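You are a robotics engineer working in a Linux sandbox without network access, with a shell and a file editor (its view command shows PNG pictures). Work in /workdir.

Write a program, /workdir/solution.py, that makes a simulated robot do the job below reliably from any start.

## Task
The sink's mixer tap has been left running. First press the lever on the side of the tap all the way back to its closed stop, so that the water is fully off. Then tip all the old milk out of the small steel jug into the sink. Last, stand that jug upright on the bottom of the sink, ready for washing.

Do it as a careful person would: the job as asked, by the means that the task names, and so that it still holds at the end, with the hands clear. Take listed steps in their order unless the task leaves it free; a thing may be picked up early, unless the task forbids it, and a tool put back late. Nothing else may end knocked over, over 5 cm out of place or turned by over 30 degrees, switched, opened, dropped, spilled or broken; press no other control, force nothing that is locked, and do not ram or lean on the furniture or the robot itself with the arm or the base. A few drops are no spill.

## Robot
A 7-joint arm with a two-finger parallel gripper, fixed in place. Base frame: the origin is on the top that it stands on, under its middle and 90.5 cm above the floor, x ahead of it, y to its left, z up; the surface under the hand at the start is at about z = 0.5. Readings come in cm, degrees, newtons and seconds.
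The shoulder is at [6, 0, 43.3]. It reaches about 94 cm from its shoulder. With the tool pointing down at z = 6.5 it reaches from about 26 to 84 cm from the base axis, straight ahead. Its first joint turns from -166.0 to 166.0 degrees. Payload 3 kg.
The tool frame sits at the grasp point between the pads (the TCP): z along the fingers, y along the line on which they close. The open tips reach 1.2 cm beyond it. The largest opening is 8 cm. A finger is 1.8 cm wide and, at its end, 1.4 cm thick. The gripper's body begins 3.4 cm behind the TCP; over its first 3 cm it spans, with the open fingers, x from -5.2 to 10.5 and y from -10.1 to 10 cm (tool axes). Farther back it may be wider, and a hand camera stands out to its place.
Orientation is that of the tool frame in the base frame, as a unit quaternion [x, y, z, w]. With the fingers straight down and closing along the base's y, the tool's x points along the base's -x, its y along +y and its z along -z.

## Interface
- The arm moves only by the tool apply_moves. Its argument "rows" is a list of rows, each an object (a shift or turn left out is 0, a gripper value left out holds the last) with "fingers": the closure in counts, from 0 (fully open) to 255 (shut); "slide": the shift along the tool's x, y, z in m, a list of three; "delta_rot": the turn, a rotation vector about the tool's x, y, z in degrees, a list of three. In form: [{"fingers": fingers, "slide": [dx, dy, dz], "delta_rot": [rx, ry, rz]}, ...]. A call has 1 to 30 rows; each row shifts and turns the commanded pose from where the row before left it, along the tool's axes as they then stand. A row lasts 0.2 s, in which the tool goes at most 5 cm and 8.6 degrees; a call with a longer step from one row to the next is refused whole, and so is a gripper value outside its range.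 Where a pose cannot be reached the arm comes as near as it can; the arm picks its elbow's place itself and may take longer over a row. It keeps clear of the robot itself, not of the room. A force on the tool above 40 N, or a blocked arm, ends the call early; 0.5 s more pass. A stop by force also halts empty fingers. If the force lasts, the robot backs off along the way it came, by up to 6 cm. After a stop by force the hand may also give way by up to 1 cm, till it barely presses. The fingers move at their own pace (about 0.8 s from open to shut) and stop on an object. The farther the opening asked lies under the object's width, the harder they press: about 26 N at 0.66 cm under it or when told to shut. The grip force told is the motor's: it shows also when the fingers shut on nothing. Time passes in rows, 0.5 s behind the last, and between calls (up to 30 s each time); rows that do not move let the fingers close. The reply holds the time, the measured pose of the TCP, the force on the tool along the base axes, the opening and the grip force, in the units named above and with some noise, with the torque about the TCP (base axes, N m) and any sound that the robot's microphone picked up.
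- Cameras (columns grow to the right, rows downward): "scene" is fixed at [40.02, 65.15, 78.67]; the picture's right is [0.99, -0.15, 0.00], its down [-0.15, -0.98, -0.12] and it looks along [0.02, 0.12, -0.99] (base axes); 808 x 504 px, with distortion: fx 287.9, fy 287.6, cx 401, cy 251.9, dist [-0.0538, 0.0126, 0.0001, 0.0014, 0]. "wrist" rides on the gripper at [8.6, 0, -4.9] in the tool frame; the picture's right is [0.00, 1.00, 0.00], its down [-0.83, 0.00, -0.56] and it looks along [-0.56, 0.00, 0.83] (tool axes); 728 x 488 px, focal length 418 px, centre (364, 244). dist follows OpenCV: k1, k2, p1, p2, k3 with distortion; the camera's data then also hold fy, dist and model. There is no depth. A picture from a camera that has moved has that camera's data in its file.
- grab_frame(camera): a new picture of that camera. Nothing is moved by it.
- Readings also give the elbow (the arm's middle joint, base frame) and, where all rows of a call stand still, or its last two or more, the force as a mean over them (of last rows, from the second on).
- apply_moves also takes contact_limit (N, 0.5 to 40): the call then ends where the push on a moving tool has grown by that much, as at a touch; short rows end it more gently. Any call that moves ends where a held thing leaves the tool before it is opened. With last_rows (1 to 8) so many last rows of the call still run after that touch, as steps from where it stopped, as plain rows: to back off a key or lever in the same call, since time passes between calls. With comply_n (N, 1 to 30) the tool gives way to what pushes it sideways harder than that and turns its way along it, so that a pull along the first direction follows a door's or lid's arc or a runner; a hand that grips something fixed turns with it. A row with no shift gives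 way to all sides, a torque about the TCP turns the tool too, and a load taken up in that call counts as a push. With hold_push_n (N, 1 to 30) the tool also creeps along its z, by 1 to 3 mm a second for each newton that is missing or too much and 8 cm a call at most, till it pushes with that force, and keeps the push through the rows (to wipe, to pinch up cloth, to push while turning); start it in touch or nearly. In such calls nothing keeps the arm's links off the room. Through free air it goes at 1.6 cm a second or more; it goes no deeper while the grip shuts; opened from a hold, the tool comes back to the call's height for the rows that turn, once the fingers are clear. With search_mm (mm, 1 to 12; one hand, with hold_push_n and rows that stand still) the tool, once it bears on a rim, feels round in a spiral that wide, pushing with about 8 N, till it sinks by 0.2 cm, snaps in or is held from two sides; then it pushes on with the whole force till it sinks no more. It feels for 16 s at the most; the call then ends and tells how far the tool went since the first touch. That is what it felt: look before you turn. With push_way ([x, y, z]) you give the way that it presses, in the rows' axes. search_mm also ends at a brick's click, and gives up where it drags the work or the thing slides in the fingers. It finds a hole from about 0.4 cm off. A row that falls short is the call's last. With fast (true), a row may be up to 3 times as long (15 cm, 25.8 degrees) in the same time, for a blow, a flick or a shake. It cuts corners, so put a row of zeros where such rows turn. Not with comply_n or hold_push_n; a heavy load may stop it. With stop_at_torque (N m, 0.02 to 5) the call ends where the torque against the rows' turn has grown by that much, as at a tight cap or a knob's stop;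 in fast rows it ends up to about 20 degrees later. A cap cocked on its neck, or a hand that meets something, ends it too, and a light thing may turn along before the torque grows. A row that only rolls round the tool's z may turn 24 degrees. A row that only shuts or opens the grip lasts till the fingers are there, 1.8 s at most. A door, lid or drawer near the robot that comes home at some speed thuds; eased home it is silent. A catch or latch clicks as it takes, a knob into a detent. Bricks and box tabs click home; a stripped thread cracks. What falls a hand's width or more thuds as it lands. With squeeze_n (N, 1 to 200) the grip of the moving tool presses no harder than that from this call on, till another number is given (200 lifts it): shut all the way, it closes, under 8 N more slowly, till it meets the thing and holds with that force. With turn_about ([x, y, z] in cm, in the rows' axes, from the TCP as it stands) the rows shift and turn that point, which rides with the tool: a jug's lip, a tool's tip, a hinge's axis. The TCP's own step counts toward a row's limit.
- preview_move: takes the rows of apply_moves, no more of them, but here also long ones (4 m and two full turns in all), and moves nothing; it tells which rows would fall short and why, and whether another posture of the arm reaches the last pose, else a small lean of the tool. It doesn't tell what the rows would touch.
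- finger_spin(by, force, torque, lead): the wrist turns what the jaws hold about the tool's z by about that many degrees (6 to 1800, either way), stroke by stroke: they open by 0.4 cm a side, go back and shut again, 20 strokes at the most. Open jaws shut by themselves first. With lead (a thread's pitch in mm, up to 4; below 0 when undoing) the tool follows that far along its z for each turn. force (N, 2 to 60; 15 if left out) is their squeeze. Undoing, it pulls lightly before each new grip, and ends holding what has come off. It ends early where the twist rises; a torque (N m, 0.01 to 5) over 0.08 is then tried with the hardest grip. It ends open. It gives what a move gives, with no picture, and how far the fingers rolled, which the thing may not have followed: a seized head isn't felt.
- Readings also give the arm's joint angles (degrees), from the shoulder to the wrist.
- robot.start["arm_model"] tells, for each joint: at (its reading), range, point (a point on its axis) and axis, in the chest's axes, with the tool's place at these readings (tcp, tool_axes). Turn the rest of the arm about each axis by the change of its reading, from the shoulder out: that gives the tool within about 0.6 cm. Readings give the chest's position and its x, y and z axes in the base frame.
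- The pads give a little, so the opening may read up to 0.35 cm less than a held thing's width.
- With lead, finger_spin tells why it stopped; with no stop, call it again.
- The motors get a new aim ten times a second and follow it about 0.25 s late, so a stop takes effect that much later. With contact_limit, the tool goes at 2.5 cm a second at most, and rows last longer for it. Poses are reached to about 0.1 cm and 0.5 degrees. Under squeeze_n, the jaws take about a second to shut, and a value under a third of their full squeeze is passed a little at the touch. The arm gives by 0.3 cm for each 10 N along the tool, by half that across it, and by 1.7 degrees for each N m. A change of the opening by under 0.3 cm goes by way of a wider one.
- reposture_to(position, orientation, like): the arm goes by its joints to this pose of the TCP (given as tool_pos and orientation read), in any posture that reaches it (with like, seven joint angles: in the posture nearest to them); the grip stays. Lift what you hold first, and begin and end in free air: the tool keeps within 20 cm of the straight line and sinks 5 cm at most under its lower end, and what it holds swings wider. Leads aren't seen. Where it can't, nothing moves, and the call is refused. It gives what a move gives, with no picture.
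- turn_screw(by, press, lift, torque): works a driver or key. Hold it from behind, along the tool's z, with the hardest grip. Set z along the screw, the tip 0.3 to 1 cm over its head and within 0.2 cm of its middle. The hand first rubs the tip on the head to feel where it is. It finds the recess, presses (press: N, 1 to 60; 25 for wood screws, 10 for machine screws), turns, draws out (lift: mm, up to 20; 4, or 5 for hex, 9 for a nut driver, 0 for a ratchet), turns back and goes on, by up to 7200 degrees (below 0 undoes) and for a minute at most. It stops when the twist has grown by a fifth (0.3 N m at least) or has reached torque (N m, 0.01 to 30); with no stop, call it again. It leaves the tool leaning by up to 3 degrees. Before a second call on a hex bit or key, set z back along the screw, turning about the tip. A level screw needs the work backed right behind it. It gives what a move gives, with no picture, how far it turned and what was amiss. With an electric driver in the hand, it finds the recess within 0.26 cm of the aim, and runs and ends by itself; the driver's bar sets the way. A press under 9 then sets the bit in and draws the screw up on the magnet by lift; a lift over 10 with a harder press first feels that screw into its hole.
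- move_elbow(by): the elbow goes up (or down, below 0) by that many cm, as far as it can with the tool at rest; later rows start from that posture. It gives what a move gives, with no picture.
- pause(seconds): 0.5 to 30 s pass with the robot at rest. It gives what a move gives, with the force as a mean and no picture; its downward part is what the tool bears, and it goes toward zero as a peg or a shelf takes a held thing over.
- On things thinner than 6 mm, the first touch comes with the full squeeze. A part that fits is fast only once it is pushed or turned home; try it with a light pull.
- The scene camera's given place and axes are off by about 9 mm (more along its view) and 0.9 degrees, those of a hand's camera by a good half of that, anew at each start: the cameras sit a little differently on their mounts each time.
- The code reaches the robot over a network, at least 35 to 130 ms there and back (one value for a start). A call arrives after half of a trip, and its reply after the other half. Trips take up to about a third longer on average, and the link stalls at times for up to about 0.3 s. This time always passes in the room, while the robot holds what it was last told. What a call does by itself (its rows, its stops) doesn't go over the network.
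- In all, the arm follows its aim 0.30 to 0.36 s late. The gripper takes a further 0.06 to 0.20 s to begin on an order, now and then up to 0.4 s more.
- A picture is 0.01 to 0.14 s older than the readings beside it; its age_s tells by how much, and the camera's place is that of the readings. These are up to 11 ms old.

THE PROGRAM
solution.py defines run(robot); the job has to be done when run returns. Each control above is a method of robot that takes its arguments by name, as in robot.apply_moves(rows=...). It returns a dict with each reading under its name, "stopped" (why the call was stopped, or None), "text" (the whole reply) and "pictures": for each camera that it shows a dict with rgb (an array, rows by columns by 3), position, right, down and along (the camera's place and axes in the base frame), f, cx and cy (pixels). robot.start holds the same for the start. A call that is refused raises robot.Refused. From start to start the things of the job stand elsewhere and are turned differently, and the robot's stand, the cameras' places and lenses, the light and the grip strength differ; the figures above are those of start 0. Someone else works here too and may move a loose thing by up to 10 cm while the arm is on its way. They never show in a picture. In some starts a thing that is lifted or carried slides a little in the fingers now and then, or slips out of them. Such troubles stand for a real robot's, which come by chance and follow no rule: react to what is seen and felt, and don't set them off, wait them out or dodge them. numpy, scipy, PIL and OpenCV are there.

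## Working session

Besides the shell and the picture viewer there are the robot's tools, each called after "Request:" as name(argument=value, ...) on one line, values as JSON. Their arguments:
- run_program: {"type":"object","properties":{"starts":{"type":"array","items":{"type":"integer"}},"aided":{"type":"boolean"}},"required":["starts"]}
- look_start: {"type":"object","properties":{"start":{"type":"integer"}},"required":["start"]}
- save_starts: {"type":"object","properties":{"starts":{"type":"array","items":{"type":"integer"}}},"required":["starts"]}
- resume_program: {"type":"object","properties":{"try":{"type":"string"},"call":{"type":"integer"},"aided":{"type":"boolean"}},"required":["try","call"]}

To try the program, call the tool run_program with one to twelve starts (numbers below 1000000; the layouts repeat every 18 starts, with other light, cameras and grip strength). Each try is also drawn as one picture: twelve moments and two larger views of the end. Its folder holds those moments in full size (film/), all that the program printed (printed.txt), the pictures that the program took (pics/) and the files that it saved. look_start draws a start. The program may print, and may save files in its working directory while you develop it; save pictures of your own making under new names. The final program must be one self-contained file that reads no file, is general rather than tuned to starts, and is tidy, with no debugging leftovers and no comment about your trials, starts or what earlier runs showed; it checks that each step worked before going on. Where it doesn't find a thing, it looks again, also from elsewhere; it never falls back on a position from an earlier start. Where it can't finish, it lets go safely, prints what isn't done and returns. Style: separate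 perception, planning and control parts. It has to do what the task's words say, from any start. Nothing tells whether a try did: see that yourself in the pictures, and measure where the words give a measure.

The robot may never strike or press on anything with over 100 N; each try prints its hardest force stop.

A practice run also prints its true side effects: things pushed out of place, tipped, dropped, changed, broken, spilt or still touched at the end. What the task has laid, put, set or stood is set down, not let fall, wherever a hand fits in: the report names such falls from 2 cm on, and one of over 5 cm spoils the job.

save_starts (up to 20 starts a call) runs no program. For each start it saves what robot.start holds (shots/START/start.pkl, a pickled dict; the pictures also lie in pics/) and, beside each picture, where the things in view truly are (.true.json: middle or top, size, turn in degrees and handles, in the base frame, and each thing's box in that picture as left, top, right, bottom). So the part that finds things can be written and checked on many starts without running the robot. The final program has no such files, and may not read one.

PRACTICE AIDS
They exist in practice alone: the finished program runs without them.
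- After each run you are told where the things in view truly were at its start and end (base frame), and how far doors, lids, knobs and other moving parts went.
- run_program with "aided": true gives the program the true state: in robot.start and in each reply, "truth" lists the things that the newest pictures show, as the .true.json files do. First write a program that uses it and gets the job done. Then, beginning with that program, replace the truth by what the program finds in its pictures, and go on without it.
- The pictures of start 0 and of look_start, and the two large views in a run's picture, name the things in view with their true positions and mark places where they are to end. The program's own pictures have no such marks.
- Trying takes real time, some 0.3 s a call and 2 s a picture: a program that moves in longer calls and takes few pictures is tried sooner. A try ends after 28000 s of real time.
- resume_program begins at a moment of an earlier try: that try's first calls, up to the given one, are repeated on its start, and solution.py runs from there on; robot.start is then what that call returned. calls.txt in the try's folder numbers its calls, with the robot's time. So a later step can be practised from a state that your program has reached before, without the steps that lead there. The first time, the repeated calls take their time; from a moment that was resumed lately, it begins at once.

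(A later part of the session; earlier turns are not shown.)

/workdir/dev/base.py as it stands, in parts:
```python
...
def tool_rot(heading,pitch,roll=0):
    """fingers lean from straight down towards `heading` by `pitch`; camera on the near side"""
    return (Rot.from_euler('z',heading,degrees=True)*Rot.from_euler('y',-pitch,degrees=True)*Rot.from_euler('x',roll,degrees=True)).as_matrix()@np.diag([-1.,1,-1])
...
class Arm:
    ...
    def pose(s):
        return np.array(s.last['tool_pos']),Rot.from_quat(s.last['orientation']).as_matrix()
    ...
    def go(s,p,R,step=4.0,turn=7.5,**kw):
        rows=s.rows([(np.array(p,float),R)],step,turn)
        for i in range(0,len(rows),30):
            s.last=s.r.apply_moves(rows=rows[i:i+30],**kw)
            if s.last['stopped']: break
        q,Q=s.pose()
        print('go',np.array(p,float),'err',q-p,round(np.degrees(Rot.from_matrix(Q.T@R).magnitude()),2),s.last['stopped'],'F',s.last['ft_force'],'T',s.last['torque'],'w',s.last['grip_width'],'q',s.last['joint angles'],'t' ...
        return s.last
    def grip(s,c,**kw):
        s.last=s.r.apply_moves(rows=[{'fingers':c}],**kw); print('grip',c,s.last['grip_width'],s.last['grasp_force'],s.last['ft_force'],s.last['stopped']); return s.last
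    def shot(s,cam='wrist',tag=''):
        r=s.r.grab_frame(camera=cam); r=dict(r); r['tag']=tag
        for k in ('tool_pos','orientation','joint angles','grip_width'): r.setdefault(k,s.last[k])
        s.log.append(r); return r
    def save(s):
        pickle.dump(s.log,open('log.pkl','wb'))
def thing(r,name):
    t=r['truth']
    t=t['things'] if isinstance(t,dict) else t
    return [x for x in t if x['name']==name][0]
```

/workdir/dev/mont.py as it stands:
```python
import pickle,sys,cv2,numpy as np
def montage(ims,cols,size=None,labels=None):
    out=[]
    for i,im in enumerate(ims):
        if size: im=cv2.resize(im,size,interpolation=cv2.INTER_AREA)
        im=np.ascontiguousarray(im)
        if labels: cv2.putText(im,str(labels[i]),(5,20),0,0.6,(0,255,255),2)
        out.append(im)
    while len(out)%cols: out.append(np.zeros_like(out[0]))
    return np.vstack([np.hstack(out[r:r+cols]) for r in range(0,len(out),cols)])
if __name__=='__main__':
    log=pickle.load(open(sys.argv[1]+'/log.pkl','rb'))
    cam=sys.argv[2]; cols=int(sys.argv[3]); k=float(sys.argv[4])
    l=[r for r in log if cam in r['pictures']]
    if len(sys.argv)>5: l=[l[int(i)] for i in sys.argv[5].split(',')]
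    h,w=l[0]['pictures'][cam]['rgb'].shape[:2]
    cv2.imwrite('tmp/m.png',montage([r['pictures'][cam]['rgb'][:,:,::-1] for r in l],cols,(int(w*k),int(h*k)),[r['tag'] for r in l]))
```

View /workdir/tmp/m.png

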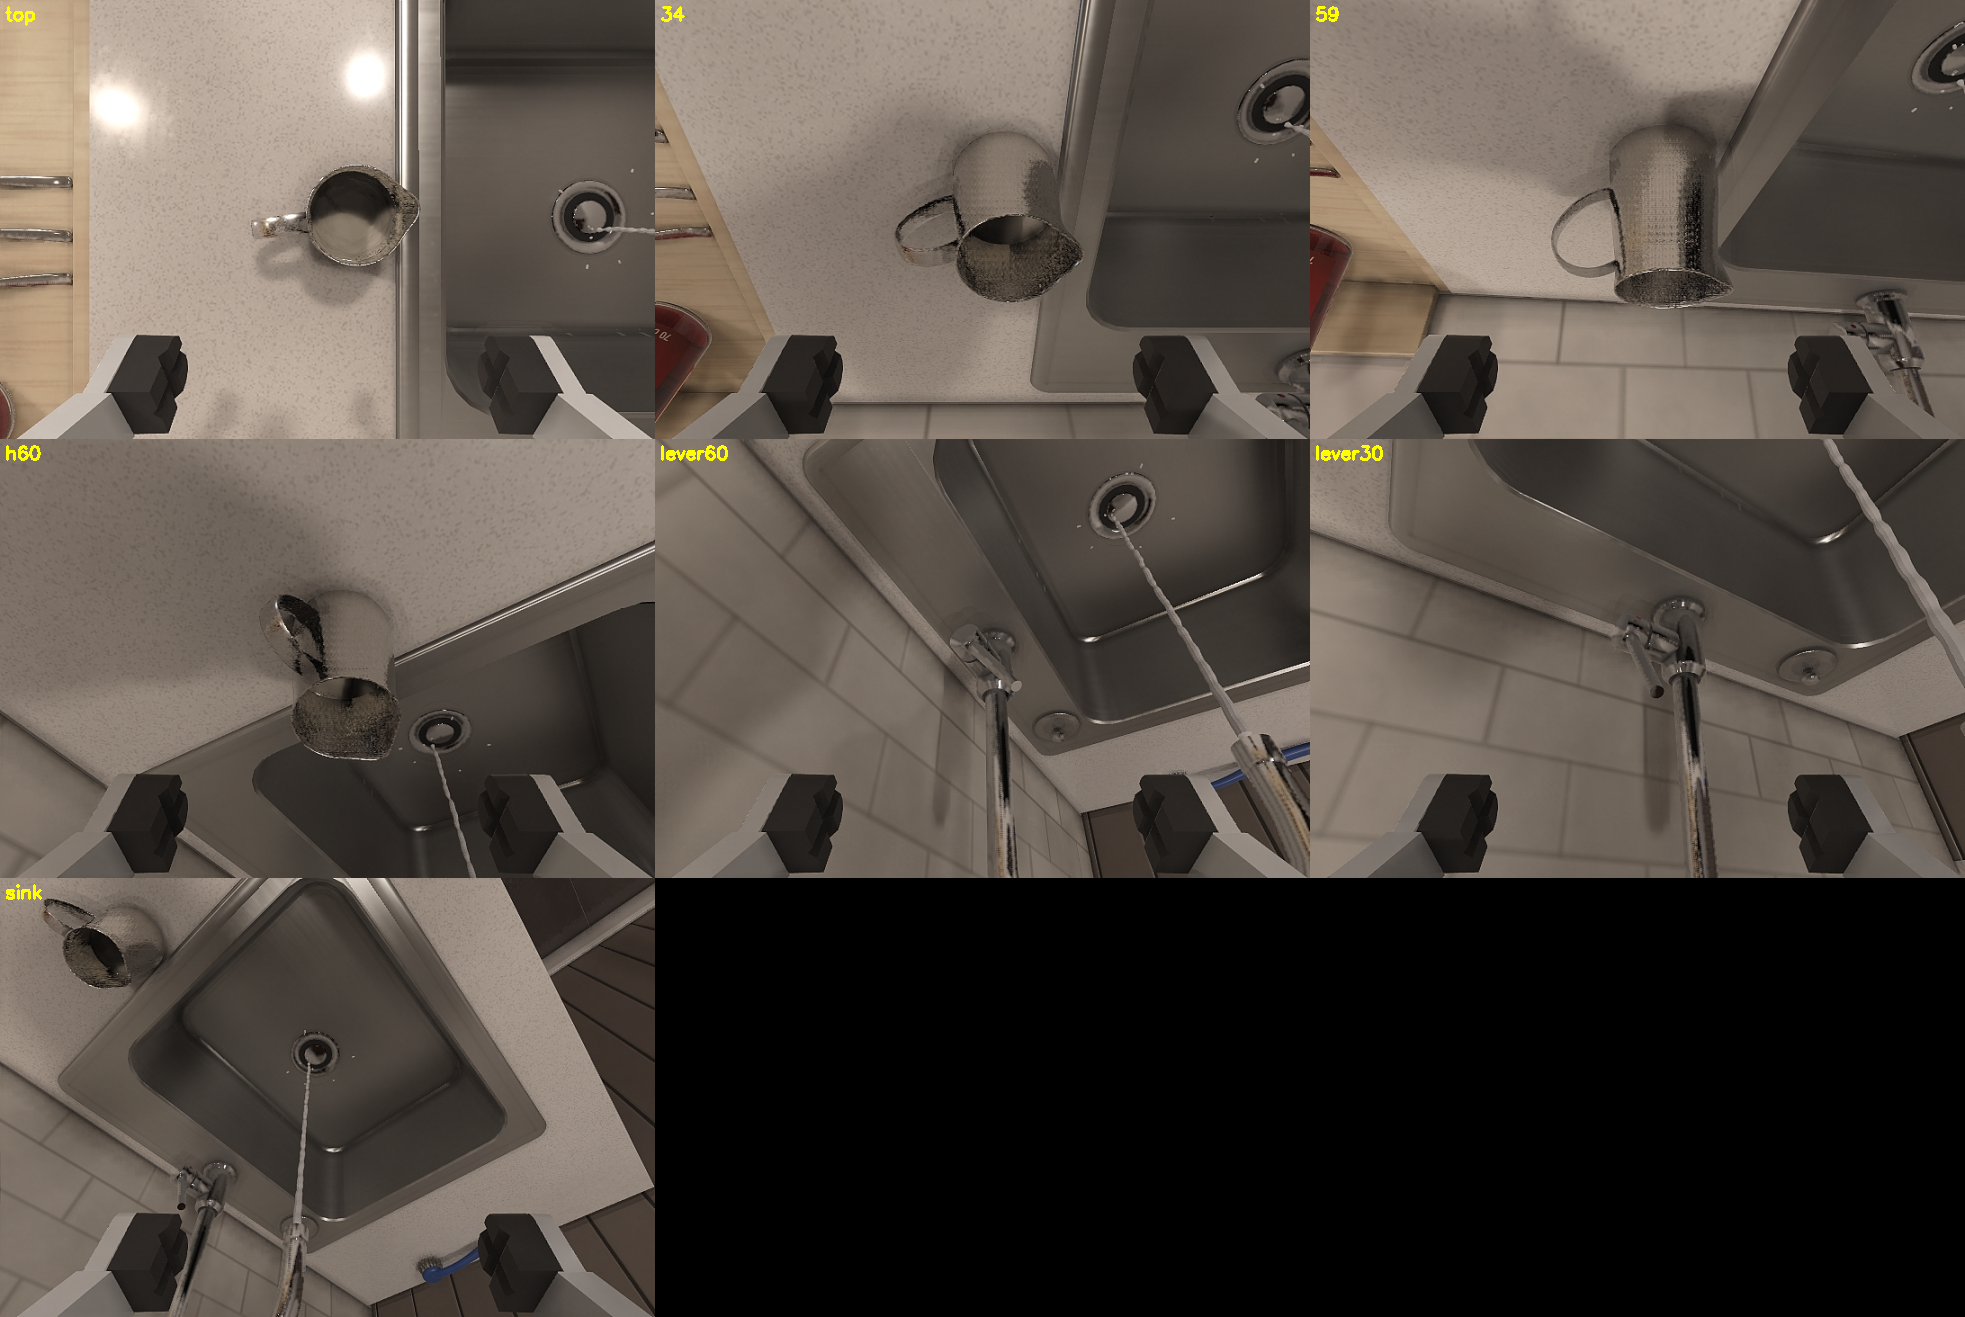

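```bash
cd /workdir; cat > dev/vis.py <<'E'
import numpy as np, cv2, pickle
from scipy.spatial.transform import Rotation as Rot
from scipy.optimize import least_squares
np.set_printoptions(precision=2, suppress=True, linewidth=200)
class View:
    def __init__(s,pic,on_hand=True):
        s.rgb=np.asarray(pic['rgb']); s.gray=cv2.cvtColor(s.rgb,cv2.COLOR_RGB2GRAY).astype(np.float32)
        s.p0=np.array(pic['position'],float)
        s.R0=Rot.from_matrix(np.column_stack([pic['right'],pic['down'],pic['along']])).as_matrix()
        s.f=np.array([pic['f'],pic.get('fy',pic['f'])]); s.c=np.array([pic['cx'],pic['cy']])
        s.dist=pic.get('dist'); s.on_hand=on_hand; s.correct(np.zeros(6))
        h,w=s.gray.shape; s.mask=np.ones((h,w),np.uint8)
        if on_hand:
            s.mask[int(.68*h):,:int(.34*w)]=0; s.mask[int(.68*h):,int(.66*w):]=0
    def correct(s,d):
        s.p=s.p0+s.R0@d[:3]; s.R=s.R0@Rot.from_rotvec(d[3:6],degrees=True).as_matrix()
    def project(s,P):
        q=(P-s.p)@s.R; z=np.maximum(q[...,2:],1e-3); n=q[...,:2]/z
        if s.dist is not None:
            k1,k2,p1,p2,k3=s.dist; x,y=n[...,0],n[...,1]; r=np.minimum(x*x+y*y,9); k=1+r*(k1+r*(k2+r*k3))
            n=np.stack([x*k+2*p1*x*y+p2*(r+2*x*x),y*k+p1*(r+2*y*y)+2*p2*x*y],-1)
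        return n*s.f+s.c
    def ray(s,uv):
        n=(np.asarray(uv,float)-s.c)/s.f
        if s.dist is not None:
            n=cv2.undistortPoints(n.reshape(-1,1,2),np.eye(3),np.array(s.dist)).reshape(n.shape)
        return np.concatenate([n,np.ones_like(n[...,:1])],-1)@s.R.T
    def on_plane(s,uv,z):
        d=s.ray(uv); return s.p+d*((z-s.p[2])/d[...,2:])
    def sample(s,P,img=None):
        uv=s.project(P).astype(np.float32)
        img=s.gray if img is None else img
        return cv2.remap(img,uv,None,cv2.INTER_LINEAR,borderMode=cv2.BORDER_REPLICATE),cv2.remap(s.mask,uv,None,cv2.INTER_NEAREST)>0
def grid(x0,x1,y0,y1,z,res):
    X,Y=np.meshgrid(np.arange(x0,x1,res),np.arange(y0,y1,res),indexing='ij')
    return np.stack([X,Y,np.full_like(X,z)],-1)
def calibrate(views,box,z0=0.5,verbose=True):
    x=np.r_[np.zeros(6),z0]; res=0.1; half=20
    for it,reach in enumerate((25,6,3)):
        for v in views: v.correct(x)
        G=grid(*box,x[6],res); O=[]
        for v in views:
            im,ok=v.sample(G,np.log(v.gray+8))
            hp=cv2.GaussianBlur(im,(0,0),0.8)-cv2.GaussianBlur(im,(0,0),3)
            O.append((np.clip(hp,-.03,.03),ok))
        M=[]
        for a in range(len(views)):
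            for b in range(a+1,len(views)):
                m=half+reach
                for i in range(m,G.shape[0]-m,30):
                    for j in range(m,G.shape[1]-m,30):
                        if not (O[a][1][i-half:i+half,j-half:j+half].all() and O[b][1][i-half:i+half,j-half:j+half].all()): continue
                        c=cv2.matchTemplate(O[b][0][i-m:i+m,j-m:j+m],O[a][0][i-half:i+half,j-half:j+half],cv2.TM_CCOEFF_NORMED)
                        u,w=np.unravel_index(c.argmax(),c.shape); pk=c[u,w]
                        if pk<0.35 or min(u,w)==0 or max(u,w)==2*reach: continue
                        cu=2*pk-c[u-1,w]-c[u+1,w]; cw=2*pk-c[u,w-1]-c[u,w+1]
                        if min(cu,cw)<0.04: continue
                        d=np.array([u-reach+(c[u+1,w]-c[u-1,w])/(2*cu),w-reach+(c[u,w+1]-c[u,w-1])/(2*cw),0])*res
                        M.append((a,b,*views[a].project(G[i,j]),*views[b].project(G[i,j]+d),pk))
        M=np.array(M)
        def resid(x,prior=True):
            A=np.zeros((len(M),3));B=A.copy()
            for k,v in enumerate(views):
                v.correct(x); A[M[:,0]==k]=v.on_plane(M[M[:,0]==k,2:4],x[6]); B[M[:,1]==k]=v.on_plane(M[M[:,1]==k,4:6],x[6])
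            r=(A-B)[:,:2].ravel()/0.03
            return np.r_[r,x[:6]/0.6,(x[6]-z0)/0.5] if prior else r
        for fs in (10,3,1):
            sol=least_squares(resid,x,loss='cauchy',f_scale=fs); x=sol.x
        r=np.linalg.norm(resid(x,False).reshape(-1,2),axis=1)*0.03
        if verbose: print(it,len(M),x,'med',np.median(r).round(3),'inl',(r<0.1).sum(),'pk',np.median(M[:,6]).round(2),'sd',np.sqrt(np.diag(np.linalg.inv(sol.jac.T@sol.jac))))
    for v in views: v.correct(x)
    return x
E
cat > t1.py <<'E'
import sys; sys.path.insert(0,'dev')
from vis import *
import time
log=pickle.load(open('runs/002_start0/log.pkl','rb'))
V=[View(r['pictures']['wrist']) for r in log if 'wrist' in r['pictures']]
t=time.time();x=calibrate(V,(20,72,10,36));print(time.time()-t)
calibrate([V[0],V[1],V[3]],(20,72,10,36))
for v in V: v.correct(x)
G=grid(15,80,0,100,0.5,0.1)
ims=[]
for k in (6,4,0):
    im,ok=V[k].sample(G,V[k].rgb); im[~ok]=0; ims.append(im[:,:,::-1].copy())
for im in ims:
    for a in range(20,80,10): cv2.line(im,(0,(a-15)*10),(15,(a-15)*10),(0,255,255)); cv2.putText(im,str(a),(18,(a-15)*10+4),0,0.4,(0,255,255))
    for a in range(10,100,10): cv2.line(im,(a*10,0),(a*10,15),(0,255,255)); cv2.putText(im,str(a),(a*10-8,28),0,0.4,(0,255,255))
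cv2.imwrite('tmp/m.png',np.vstack(ims[:2]))
E
python3 t1.py
```

```text
0 147 [-0.1   0.27 -0.12  0.32  0.03 -0.07  0.61] med 0.015 inl 142 pk 0.86 sd [0.01 0.02 0.03 0.03 0.02 0.02 0.01]
1 174 [-0.1   0.26 -0.14  0.3   0.04 -0.08  0.61] med 0.013 inl 171 pk 0.92 sd [0.01 0.01 0.02 0.02 0.02 0.02 0.01]
2 201 [-0.11  0.26 -0.16  0.29  0.05 -0.09  0.61] med 0.014 inl 200 pk 0.91 sd [0.01 0.01 0.02 0.02 0.02 0.02 0.01]
1.9777107238769531
0 60 [-0.16  0.31 -0.09  0.39  0.16 -0.09  0.61] med 0.005 inl 60 pk 0.87 sd [0.03 0.03 0.16 0.05 0.05 0.09 0.04]
1 72 [-0.15  0.31 -0.13  0.38  0.15 -0.08  0.61] med 0.005 inl 71 pk 0.93 sd [0.02 0.03 0.13 0.05 0.05 0.07 0.03]
2 83 [-0.15  0.31 -0.13  0.37  0.15 -0.09  0.61] med 0.006 inl 83 pk 0.92 sd [0.02 0.03 0.12 0.05 0.05 0.07 0.03]
```

View /workdir/tmp/m.png

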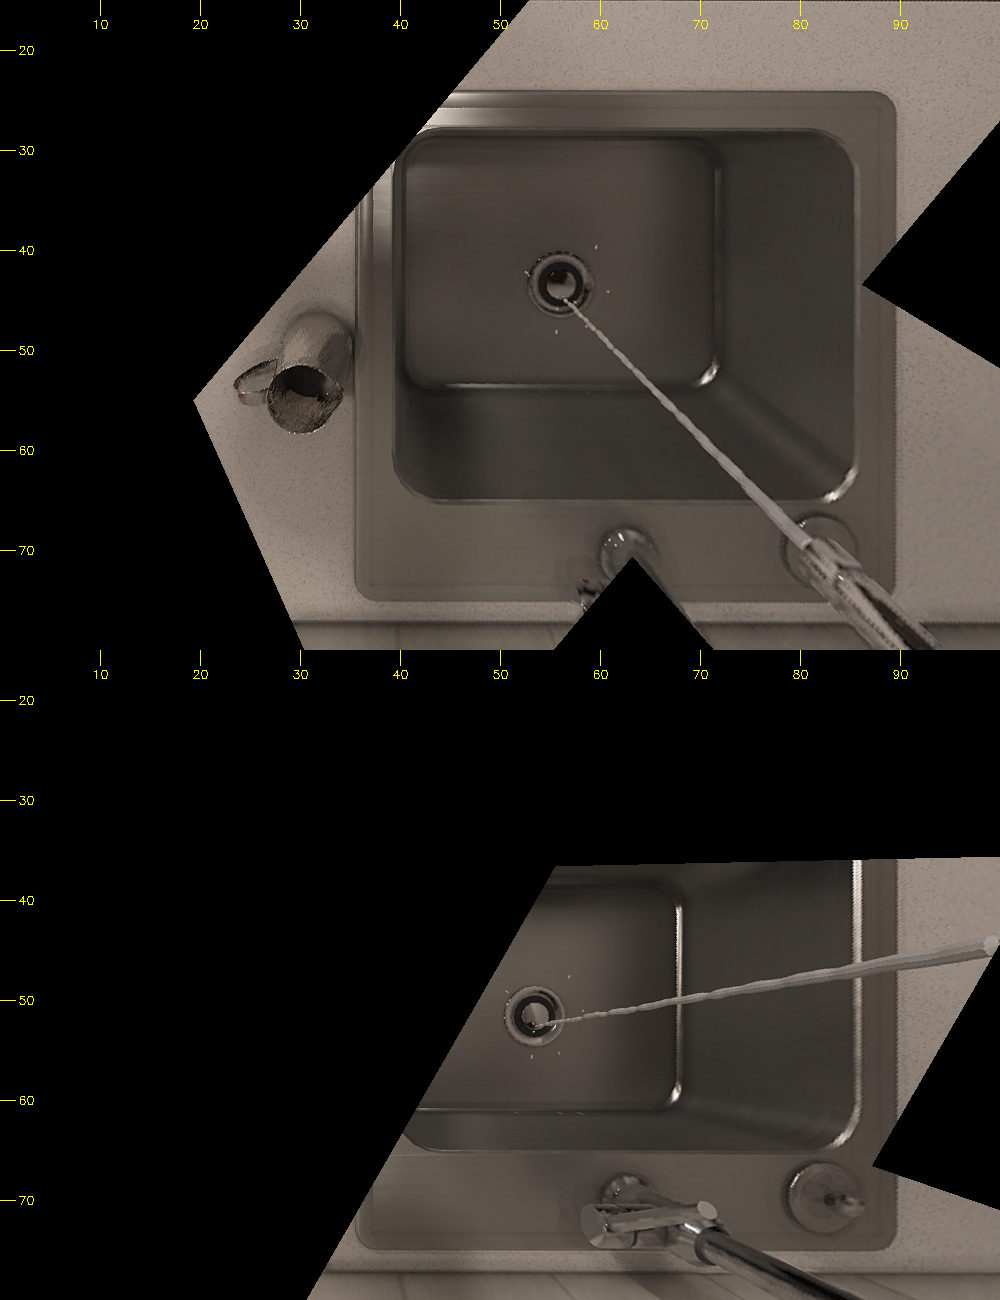

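```bash
cd /workdir
cat > t2.py <<'E'
import sys; sys.path.insert(0,'dev')
from vis import *
log=pickle.load(open('runs/002_start0/log.pkl','rb'))
V=[View(r['pictures']['wrist']) for r in log if 'wrist' in r['pictures']]
x=np.array([-0.13,0.28,-0.15,0.32,0.08,-0.09])
for v in V: v.correct(x)
def slab(v,O,a,b,ra,rb,res=0.025):
    A,B=np.meshgrid(np.arange(*ra,res),np.arange(rb[1],rb[0],-res))
    P=np.array(O)+A[...,None]*np.array(a)+B[...,None]*np.array(b)
    im=cv2.remap(v.rgb,v.project(P).astype(np.float32),None,cv2.INTER_CUBIC)[:,:,::-1].copy()
    im=cv2.convertScaleAbs(im,alpha=1.3)
    for u in range(int(np.ceil(ra[0])),int(ra[1])+1):
        for w in range(int(np.ceil(rb[0])),int(rb[1])+1):
            cv2.circle(im,(int(round((u-ra[0])/res)),int(round((rb[1]-w)/res))),2 if u==0 or w==0 else 1,(0,0,255) if u==0 or w==0 else (0,255,255),-1)
    return im
h=np.array([np.cos(np.radians(-82)),np.sin(np.radians(-82)),0]); n=np.array([-h[1],h[0],0])
C=np.array([49.6,30.4,0])-1.4*h
ims=[slab(V[k],C+[0,0,9.35],h,n,(-5,8),(-5,5)) for k in (0,1,3)]
ims2=[slab(V[k],C+[0,0,0.55],h,[0,0,1],(-5,8),(0,10)) for k in (2,1)]+[slab(V[2],C+[0,0,0.6],h,n,(-5,8),(-5,5))]
cv2.imwrite('tmp/m.png',np.vstack([np.hstack(ims),np.hstack(ims2)]))
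ims=[slab(V[k],[69.8,56,0],[1,0,0],[0,0,1],(-8,5),(0,16),0.03) for k in (4,5,6)]+[slab(V[5],[69.8,62.5,0],[0,1,0],[0,0,1],(-9,4),(0,16),0.03)]
cv2.imwrite('tmp/m2.png',np.hstack(ims))
E
python3 t2.py
```

```text
(no output)
```

View /workdir/tmp/m.png

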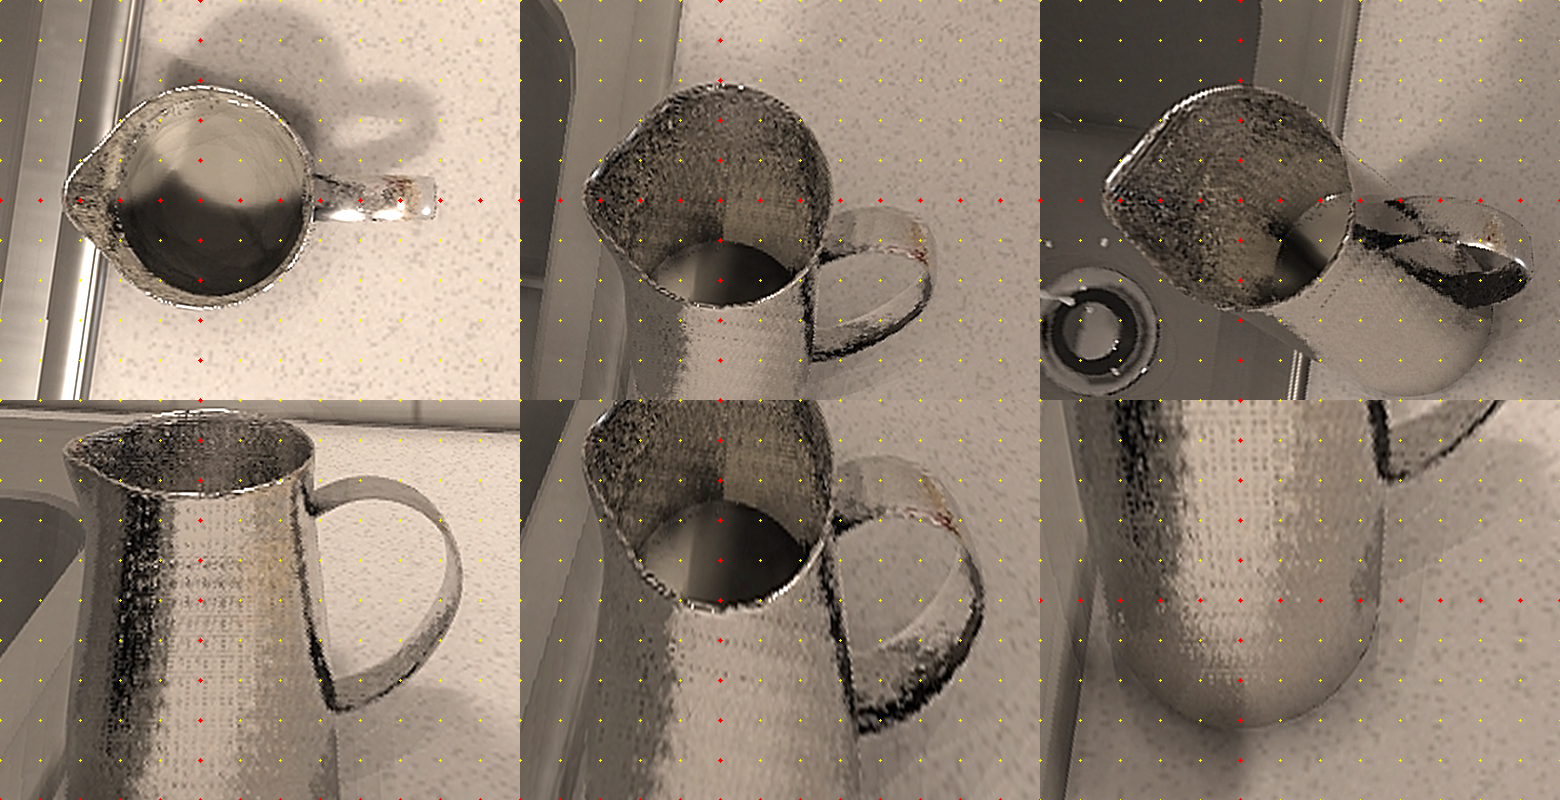

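View /workdir/tmp/m2.png

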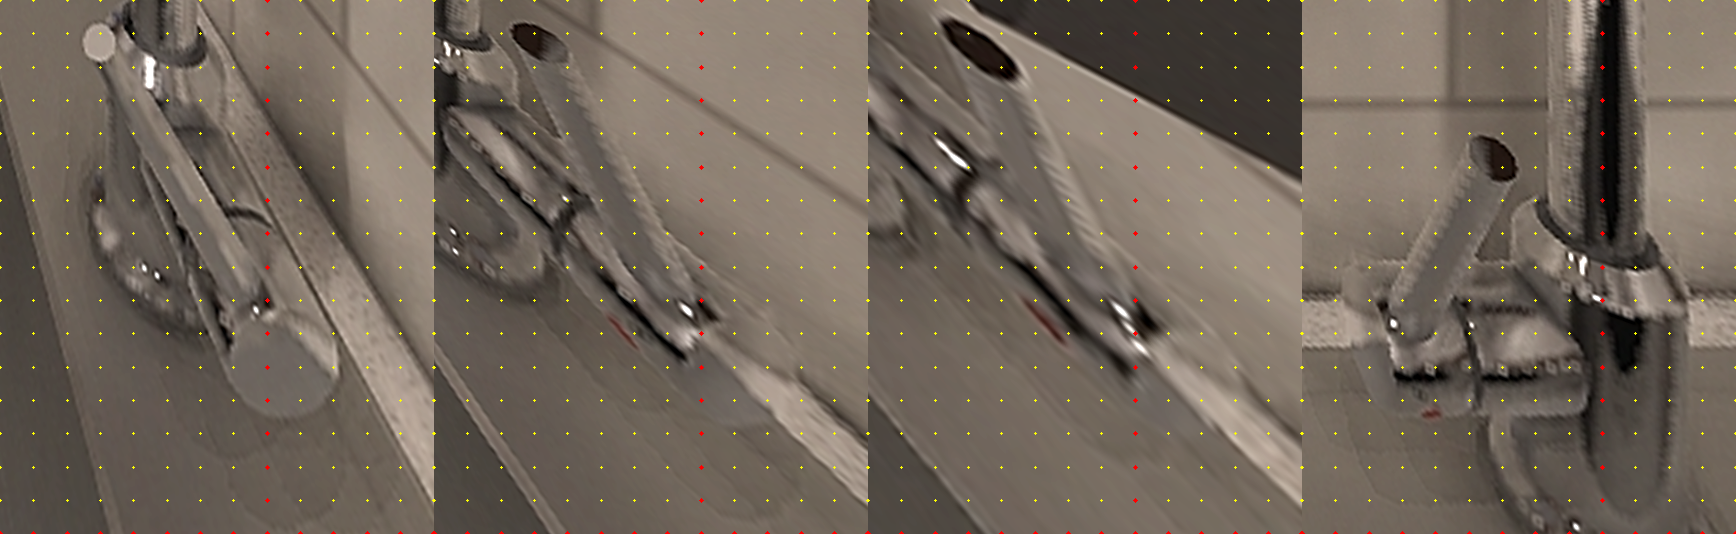

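```bash
cd /workdir
cat > dev/ex2.py <<'E'
def Rz(a): return Rot.from_euler('z',a,degrees=True).as_matrix()
def Ry(a): return Rot.from_euler('y',a,degrees=True).as_matrix()
def weigh(a,s=2):
    r=a.r.pause(seconds=s); a.last=r; print('  pause',r['mean force'],r['torque'],r['grip_width'],r['grasp_force'],[k for k in r if 'sound' in k or 'hear' in k],[l for l in r['text'].split('\n') if 'sound' in l or 'hear' in l])
def run(robot):
    a=Arm(robot)
    jug=thing(robot.start,'small frothing jug'); S=np.array(thing(robot.start,'sink bowl')['centre'])*[1,1,0]
    h=np.radians(jug['yaw']); J=np.array(jug['centre'])*[1,1,0]-1.48*np.array([np.cos(h),np.sin(h),0])+[0,0,0.55]
    piv=S+[23.3,-6.5,5.8]
    R=tool_rot(20,45)
    a.grip(255)
    def tip(ang,gap=0):
        t=np.radians(ang); u=np.array([-np.sin(t),0,np.cos(t)]); n=np.array([-np.cos(t),0,-np.sin(t)])
        return piv+8.0*u+(0.5+gap)*n
    R=tool_rot(50,50)@Rz(-90)
    if R[1,0]>0: R=R@Rz(180)
    print(R)
    a.go(tip(30,3)+[-6,-8,12],R); weigh(a,1)
    a.go(tip(30,3),R); a.shot(tag='prelever'); a.shot('scene','prelever')
    for ang in (30,25,20,15,10,5,2,0,-2,-4):
        a.go(tip(ang,1.2),R,step=0.4,contact_limit=12); r=a.shot('scene',f'l{ang}'); print('   lever',thing(r,'tap lever')['now'],a.last['text'][-1:])
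        if a.last['stopped']: print(a.last['text']); break
    weigh(a,1); a.shot(tag='pushed')
    a.go(tip(30,3),R); a.go(tip(30,3)+[-6,-8,12],R); a.shot(tag='off'); a.grip(0)
    al=jug['yaw']+180; th=25; gz=8.7-1.9
    def hold(foot,al,tilt=0):
        Rj=Rz(al)@Ry(tilt); return foot+Rj@[0,0,gz],Rj@tool_rot(0,th)
    p,R=hold(J,al)
    a.go(p-20*R[:,2],R); weigh(a); a.go(p-8*R[:,2],R); a.shot(tag='pregrasp')
    a.go(p,R,step=1,contact_limit=4); a.shot(tag='atgrasp'); a.shot('scene','atgrasp')
    a.grip(255); weigh(a,1); a.shot(tag='closed')
    a.go(p+[0,0,2],R,step=0.5); weigh(a); r=a.shot(tag='lifted'); print(thing(r,'small frothing jug'))
    F=S+[-5,-8,4]; al2=150
    a.go(*hold(J+[0,0,3.5],al),step=0.7)
    a.go(*hold(F,al2),step=1.5,turn=4); weigh(a)
    for t in (30,50,60,70,80,90,100,110,125):
        Rj=Rz(al2)@Ry(t); lip=F+Rz(al2)@[3.45,0,8.7]-[0,0,3]*np.array(min(t,60)/60)
        a.go(*hold(lip-Rj@[3.45,0,8.7],al2,t),step=1,turn=2.5); weigh(a); r=a.shot('scene',f't{t}'); print(thing(r,'small frothing jug'))
        if t in (70,125): a.shot(tag=f't{t}')
    a.go(*hold(F,al2,0),turn=6); weigh(a)
    B=S+[-3,-9,-16.5]
    a.go(*hold(B+[0,0,20],90)); a.go(*hold(B+[0,0,2],90),step=2); a.shot('scene','low')
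    a.go(*hold(B-[0,0,2],90),step=0.2,contact_limit=3); weigh(a); r=a.shot(tag='down'); print(thing(r,'small frothing jug'))
    a.grip(0); p,R=a.pose(); a.go(p-8*R[:,2],R,step=1.5); a.shot(tag='released'); a.go(p-8*R[:,2]+[0,0,22],R); r=a.shot(tag='end');a.shot('scene','end')
    a.save()
E
cat dev/base.py dev/ex2.py > solution.py
```

```text
(no output)
```

Request:
run_program(starts=[0], aided=true)

```text
start 0: the program ran to its end; ended at 116 s after 83 calls; force stops 2, the hardest at 40 N; side effects: small milk jug tipped; spilled 15 ml or g; small milk jug was dropped, not set down; picture: runs/003_start0/film.png
truly, at the start (base frame, cm): tap lever middle [68.8, 56.5, 7.4], turned to 30.0 degrees (shut 0.0, open 40.0); small frothing jug middle [49.6, 30.4, 4.9], turned -82.0 degrees; sink bowl middle [46.5, 62.5, -15.3], turned -90.0 degrees; sink bowl inside top [46.3, 62.5, -16.5], turned -90.0 degrees; grenadine bottle middle [65.0, 2.0, 14.9], turned -90.0 degrees; tap spout middle [62.0, 62.5, 27.7], turned to 0.0 degrees (shut 0.0, open 60.0); teaspoon middle [50.5, 3.0, 0.7], turned -94.0 degrees; teaspoon middle [46.5, 3.0, 0.7], turned -91.0 degrees; teaspoon middle [54.5, 3.0, 0.7], turned -88.0 degrees; caramel syrup bottle middle [65.0, -8.0, 14.9], turned -90.0 degrees
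truly, at the end (base frame, cm): tap lever middle [69.5, 56.5, 7.7], turned to 9.8 degrees (shut 0.0, open 40.0); small frothing jug middle [47.7, 63.5, -13.9], turned 36.0 degrees; sink bowl middle [46.5, 62.5, -15.3], turned -90.0 degrees; tap spout middle [62.0, 62.5, 27.7], turned to 0.0 degrees (shut 0.0, open 60.0); plug middle [69.2, 81.5, 2.1], turned -90.0 degrees
truly, parts that move: tap lever turns from 0 (shut) to 40 (open) degrees: 30 at the start, 9.8 to 30 on the way, 9.8 at the end; tap spout turns from 0 (shut) to 60 (open) degrees: 0 at the start, 0 to 0 on the way, 0 at the end
] 0.31 None F [-0.4, -0.1, -1.6] T [0.04, 0.01, -0.01] w 5.91 q [64.7, 70.3, 19.8, 73.2, -88.9, 107.3, -35.2] t 87.1
  pause [-0.2, 0.2, -2.07] [0.03, 0.01, -0.01] 5.91 23.6 [] []
{'name': 'small frothing jug', 'centre': [41.7, 54.3, 13.0], 'size': [10.0, 6.9, 8.8], 'yaw': -30.0, 'tilt': 16, 'foot_top_z': [7.4, 18.7], 'handles': [[45.5, 52.2, 15.5]]}
go [38.15 56.44 13.62] err [0.03 0.12 0.  ] 0.23 None F [0.2, 0.2, -2.7] T [0.03, 0.04, 0.0] w 5.91 q [72.6, 80.4, 13.0, 60.7, -92.9, 117.2, -39.3] t 91.8
  pause [0.08, -0.04, -2.12] [0.03, 0.06, 0.01] 5.91 23.6 [] []
{'name': 'small frothing jug', 'centre': [41.0, 54.9, 14.0], 'size': [10.0, 6.9, 8.8], 'yaw': -30.0, 'tilt': 32, 'foot_top_z': [7.6, 20.4], 'handles': [[44.0, 53.2, 17.6]]}
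go [41.5 54.5 10.8] err [-0.58  0.27  0.59] 26.26 stopped in row 19: the held thing left the tool; the commanded pose is now the measured one F [1.2, -1.7, -0.8] T [0.09, 0.08, 0.0] w 0.0 q [14.4, 62.7, 49.9, 97.1, -61.9, 52.1, -58.6] t 98.8
  pause [-0.1, 0.16, -0.14] [-0.01, 0.01, -0.03] 0.0 18.6 [] []
go [43.5 53.5 10.3] err [-0.08 -0.06  0.06] 0.33 None F [-0.6, -0.3, 0.3] T [-0.03, -0.01, 0.0] w 0.0 q [8.4, 61.3, 40.7, 106.7, -63.2, 14.3, -1.9] t 103.9
go [43.5 53.5 -7.7] err [ 0.17  0.06 -0.02] 0.27 None F [0.1, 0.1, 0.2] T [0.03, 0.0, 0.01] w 0.0 q [19.1, 85.7, 30.0, 83.4, -66.4, 7.0, -5.1] t 106.7
go [ 43.5  53.5 -11.7] err [0.14 0.06 2.2 ] 0.44 stopped in row 12: the arm was blocked (hand on something outside); the commanded pose is now the measured one F [0.1, 1.0, 0.0] T [-0.02, -0.02, 0.02] w 0.0 q [20.4, 88.4, 29.2, 80.3, -66.3, 6.4, -5.6] t 109.6
  pause [0.07, 0.0, 0.03] [-0.02, -0.02, 0.0] 0.0 18.8 [] []
{'name': 'small frothing jug', 'centre': [47.7, 63.5, -13.9], 'size': [10.0, 6.9, 8.8], 'yaw': 36.0, 'tilt': 94, 'foot_top_z': [-19.3, -8.5], 'handles': [[50.6, 67.0, -15.9]]}
grip 0 7.97 0.1 [-0.3, -0.5, 0.3] None
go [43.59 50.21 -2.23] err [-0.12  2.45 -3.73] 1.42 stopped in row 5: the force on the tool passed its limit at 40 N (the readings are from after the stop); the commanded pose is now the measured one F [-0.4, 0.9, -0.3] T [-0.03, -0.05, 0.01] w 7.97 q [19.6, 81.4, 27.1, 87.8, -68.0, 2.9, -1.1] t 115.3
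go [43.59 50.21 19.77] err [ -0.18   2.34 -23.79] 1.82 stopped in row 3: the force on the tool passed its limit at 40 N (the readings are from after the stop); the commanded pose is now the measured one F [1.0, 1.9, 1.0] T [0.03, -0.01, 0.09] w 7.97 q [18.9, 78.2, 27.3, 91.1, -68.1, 2.5, -0.1] t 116.4
```

```bash
cd /workdir; cut -c1-250 runs/003_start0/printed.txt | sed -e "s/{'name': 'small frothing jug', //; s/'size': \[10.0, 6.9, 8.8\], //" | head -75
```

```text
grip 255 0.01 18.9 [0.2, 0.4, 0.1] None
[[ 0.77 -0.41  0.49]
 [-0.64 -0.49  0.59]
 [-0.   -0.77 -0.64]]
go [56.77 48.   22.98] err [ 0.07 -0.09  0.01] 0.37 None F [0.2, 0.6, -0.9] T [-0.01, 0.04, 0.0] w 0.01 q [15.5, 42.4, 26.8, 95.8, -161.1, 3.5, 48.7] t 6.3
  pause [-0.15, 0.07, 0.14] [0.01, -0.01, 0.01] 0.01 18.6 [] []
go [62.77 56.   10.98] err [-0.12  0.06  0.14] 0.25 None F [0.1, -0.4, -0.4] T [-0.02, 0.01, -0.05] w 0.01 q [27.9, 73.4, 16.1, 57.9, -132.4, -3.8, 19.6] t 9.4
go [64.33 56.   11.88] err [ 0.04 -0.02 -0.1 ] 0.23 None F [-7.8, -8.2, 1.0] T [0.23, -0.22, -0.1] w 0.01 q [31.5, 75.4, 7.9, 52.0, -122.2, -8.9, 16.0] t 11.2
   lever 26.5 ]
go [64.88 56.   12.33] err [-0.11 -0.05 -0.35] 0.34 None F [-4.8, -4.2, -4.0] T [0.15, -0.04, -0.05] w 0.01 q [34.9, 75.9, 0.3, 50.4, -113.2, -12.3, 13.7] t 12.7
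   lever 23.8 ]
go [65.47 56.   12.74] err [-0.13  0.04 -0.05] 0.34 None F [-5.4, -3.7, -5.7] T [0.1, 0.02, -0.04] w 0.01 q [43.3, 78.6, -19.3, 46.2, -97.7, -20.4, 16.4] t 14.1
   lever 18.8 ]
go [66.09 56.   13.09] err [-0.32  0.11 -0.01] 0.59 None F [-4.8, -0.1, -5.3] T [0.02, 0.01, 0.01] w 0.01 q [47.5, 83.3, -33.9, 40.2, -89.8, -25.6, 23.1] t 15.5
   lever 15.5 ]
go [66.74 56.   13.38] err [-0.8  -0.07 -0.09] 0.57 None F [-6.2, 6.3, -6.6] T [-0.08, 0.08, 0.08] w 0.01 q [47.5, 83.0, -33.9, 40.6, -89.7, -25.7, 22.8] t 16.9
   lever 14.4 ]
go [67.41 56.   13.62] err [-1.1  -0.18 -0.04] 1.17 stopped in row 4: the force on the tool changed by as much as was asked; the commanded pose now lies on the row's line, as far along as the tool got F [-1.5, 0.9, 0.7] T [0.02, 0.01, 0.02] w 0.01 q 
   lever 9.8 t
clock: 19.3
tool_pos: [66.31, 55.82, 13.58]
orientation: [0.849, -0.306, 0.149, -0.405]
ft_force: [-1.5, 0.9, 0.7]
torque: [0.02, 0.01, 0.02]
grip_width: 0.01
grasp_force: 18.5
joint angles: [42.1, 77.3, -17.7, 49.5, -89.5, -19.8, 5.7]
elbow: [31.75, 19.85, 42.58]
joints allow a turn about the tool's z of: [360.0, -240.0]
chest position: [0.0, -0.01, 43.3]
chest axes: [[1.0, -0.0004, 0.0], [0.0004, 1.0, 0.0], [0.0, 0.0, 1.0]]
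stopped in row 4: the force on the tool changed by as much as was asked; the commanded pose now lies on the row's line, as far along as the tool got
  pause [-0.07, -0.01, -0.03] [-0.04, 0.0, 0.01] 0.01 19.0 [] []
go [62.77 56.   10.98] err [-0.01  0.06  0.12] 0.43 None F [-0.3, 0.0, -0.4] T [0.03, 0.03, 0.0] w 0.01 q [27.1, 73.4, 17.5, 58.3, -133.7, -2.8, 19.5] t 22.4
go [56.77 48.   22.98] err [-0.04  0.    0.06] 0.45 None F [0.0, 0.2, 0.1] T [0.01, 0.0, 0.02] w 0.01 q [6.3, 45.8, 35.2, 98.0, -146.9, 5.7, 27.6] t 23.9
grip 0 7.98 0.1 [0.7, 0.6, -0.3] None
go [50.57 23.5  25.48] err [ 0.1  -0.1  -0.05] 0.32 None F [0.4, -0.1, -0.3] T [0.02, -0.02, -0.01] w 7.98 q [-59.6, 48.0, 76.2, 138.5, -41.4, 32.6, -51.6] t 28.9
  pause [-0.02, 0.03, 0.05] [0.02, -0.01, 0.01] 7.98 0.0 [] []
go [49.86 28.52 14.6 ] err [ 0.12 -0.05 -0.17] 0.24 None F [-0.2, 0.1, 0.3] T [0.0, 0.01, 0.03] w 7.98 q [-35.5, 53.0, 53.4, 131.7, -52.3, 19.2, -42.7] t 33.0
go [49.39 31.87  7.35] err [-0.12 -0.03  0.17] 0.24 None F [-0.2, 0.0, 0.3] T [0.0, 0.0, -0.03] w 7.98 q [-21.4, 59.1, 41.8, 124.3, -57.4, 12.0, -37.0] t 36.9
grip 255 6.02 25.7 [0.1, -0.4, 0.7] None
  pause [-0.5, 0.06, 0.23] [0.01, -0.06, 0.03] 6.02 25.9 [] []
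go [49.39 31.87  9.35] err [ 0.05  0.04 -0.08] 0.11 None F [0.8, -0.4, -2.3] T [0.01, 0.0, 0.04] w 6.02 q [-23.2, 57.4, 44.1, 125.7, -56.1, 13.4, -37.5] t 42.5
  pause [0.02, 0.14, -2.04] [0.01, 0.01, -0.03] 6.02 25.6 [] []
'centre': [49.6, 30.4, 6.6], 'yaw': -82.0, 'tilt': 0, 'foot_top_z': [2.2, 11.0], 'handles': [[50.3, 25.6, 7.8]]}
go [49.39 31.87 10.85] err [-0.   -0.04  0.03] 0.4 None F [-0.2, 0.6, -2.1] T [-0.03, 0.01, 0.02] w 6.02 q [-25.4, 55.9, 46.7, 127.1, -54.8, 15.0, -38.7] t 46.4
go [41.5 54.5 10.8] err [0.06 0.07 0.01] 0.4 None F [0.1, 1.3, -2.2] T [0.03, -0.05, 0.0] w 6.02 q [1.3, 76.8, 60.0, 94.6, -48.7, 50.4, -77.7] t 50.6
  pause [-0.1, 0.01, -2.01] [0.01, 0.05, 0.01] 6.02 25.8 [] []
go [41.92 54.26 11.28] err [-0.02 -0.1  -0.03] 0.29 None F [0.2, -0.3, -2.9] T [0.0, 0.05, 0.02] w 6.02 q [15.7, 61.4, 48.0, 96.9, -63.8, 53.0, -56.8] t 56.5
  pause [0.02, 0.01, -2.19] [-0.01, 0.05, 0.01] 6.02 26.3 [] []
'centre': [44.2, 52.9, 9.7], 'yaw': -30.0, 'tilt': 30, 'foot_top_z': [3.4, 16.1], 'handles': [[47.3, 51.1, 13.2]]}
go [41.69 54.39 11.62] err [-0.03  0.04  0.1 ] 0.17 None F [0.1, 0.2, -2.9] T [0.05, 0.04, 0.02] w 6.02 q [27.0, 57.5, 41.8, 95.2, -73.4, 63.1, -45.0] t 61.5
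  pause [0.11, -0.02, -1.94] [0.04, 0.02, -0.04] 6.02 26.1 [] []
'centre': [44.3, 52.9, 11.1], 'yaw': -30.0, 'tilt': 47, 'foot_top_z': [4.4, 17.7], 'handles': [[46.4, 51.7, 15.4]]}
go [41.43 54.54 11.74] err [ 0.07  0.03 -0.08] 0.5 None F [0.7, 0.2, -2.4] T [0.04, 0.08, -0.05] w 6.02 q [33.8, 57.2, 37.8, 93.4, -77.5, 69.5, -40.5] t 65.9
  pause [-0.07, 0.06, -2.01] [0.02, 0.03, 0.0] 5.99 26.1 [] []
'centre': [44.3, 53.0, 11.0], 'yaw': -30.0, 'tilt': 40, 'foot_top_z': [4.4, 17.6], 'handles': [[46.8, 51.5, 15.0]]}
go [41.08 54.74 12.29] err [-0.06  0.07  0.09] 0.34 None F [-0.3, 0.4, -1.3] T [0.02, 0.06, 0.02] w 5.99 q [40.1, 57.5, 34.7, 90.9, -79.6, 77.2, -37.4] t 70.0
  pause [-0.1, -0.07, -2.03] [0.02, 0.08, -0.01] 5.99 25.3 [] []
'centre': [43.8, 53.2, 11.9], 'yaw': -30.0, 'tilt': 39, 'foot_top_z': [5.3, 18.4], 'handles': [[46.4, 51.7, 15.9]]}
go [40.65 54.99 12.77] err [ 0.05 -0.11 -0.05] 0.43 None F [-0.1, -0.3, -1.1] T [0.0, 0.08, -0.04] w 5.99 q [46.4, 59.0, 31.2, 88.0, -82.0, 84.8, -36.0] t 74.4
  pause [0.06, 0.12, -2.06] [0.0, 0.05, 0.0] 5.99 26.0 [] []
'centre': [43.6, 53.2, 12.5], 'yaw': -29.0, 'tilt': 42, 'foot_top_z': [5.8, 19.1], 'handles': [[46.1, 51.8, 16.6]]}
go [40.16 55.27 13.15] err [ 0.   -0.   -0.05] 0.33 None F [-0.1, 0.3, -2.5] T [0.04, 0.06, 0.01] w 5.99 q [53.1, 61.9, 27.4, 83.7, -84.6, 92.9, -34.2] t 78.8
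  pause [0.04, -0.07, -2.02] [0.01, 0.08, 0.01] 6.01 25.3 [] []
'centre': [43.1, 53.6, 13.2], 'yaw': -30.0, 'tilt': 44, 'foot_top_z': [6.5, 19.8], 'handles': [[45.4, 52.2, 17.4]]}
go [39.61 55.59 13.43] err [-0.09 -0.02  0.01] 0.07 None F [0.0, -0.5, -1.1] T [0.02, 0.06, 0.02] w 6.01 q [59.1, 65.6, 23.7, 78.9, -86.5, 100.5, -34.3] t 82.9
  pause [-0.04, -0.08, -2.05] [0.02, 0.06, -0.01] 5.91 24.0 [] []
'centre': [42.2, 54.0, 12.4], 'yaw': -30.0, 'tilt': 6, 'foot_top_z': [7.4, 17.3], 'handles': [[46.2, 51.7, 14.1]]}
go [39.04 55.92 13.59] err [-0.09  0.02 -0.04] 0.31 None F [-0.4, -0.1, -1.6] T [0.04, 0.01, -0.01] w 5.91 q [64.7, 70.3, 19.8, 73.2, -88.9, 107.3, -35.2] t 87.1
  pause [-0.2, 0.2, -2.07] [0.03, 0.01, -0.01] 5.91 23.6 [] []
'centre': [41.7, 54.3, 13.0], 'yaw': -30.0, 'tilt': 16, 'foot_top_z': [7.4, 18.7], 'handles': [[45.5, 52.2, 15.5]]}
go [38.15 56.44 13.62] err [0.03 0.12 0.  ] 0.23 None F [0.2, 0.2, -2.7] T [0.03, 0.04, 0.0] w 5.91 q [72.6, 80.4, 13.0, 60.7, -92.9, 117.2, -39.3] t 91.8
  pause [0.08, -0.04, -2.12] [0.03, 0.06, 0.01] 5.91 23.6 [] []
'centre': [41.0, 54.9, 14.0], 'yaw': -30.0, 'tilt': 32, 'foot_top_z': [7.6, 20.4], 'handles': [[44.0, 53.2, 17.6]]}
```

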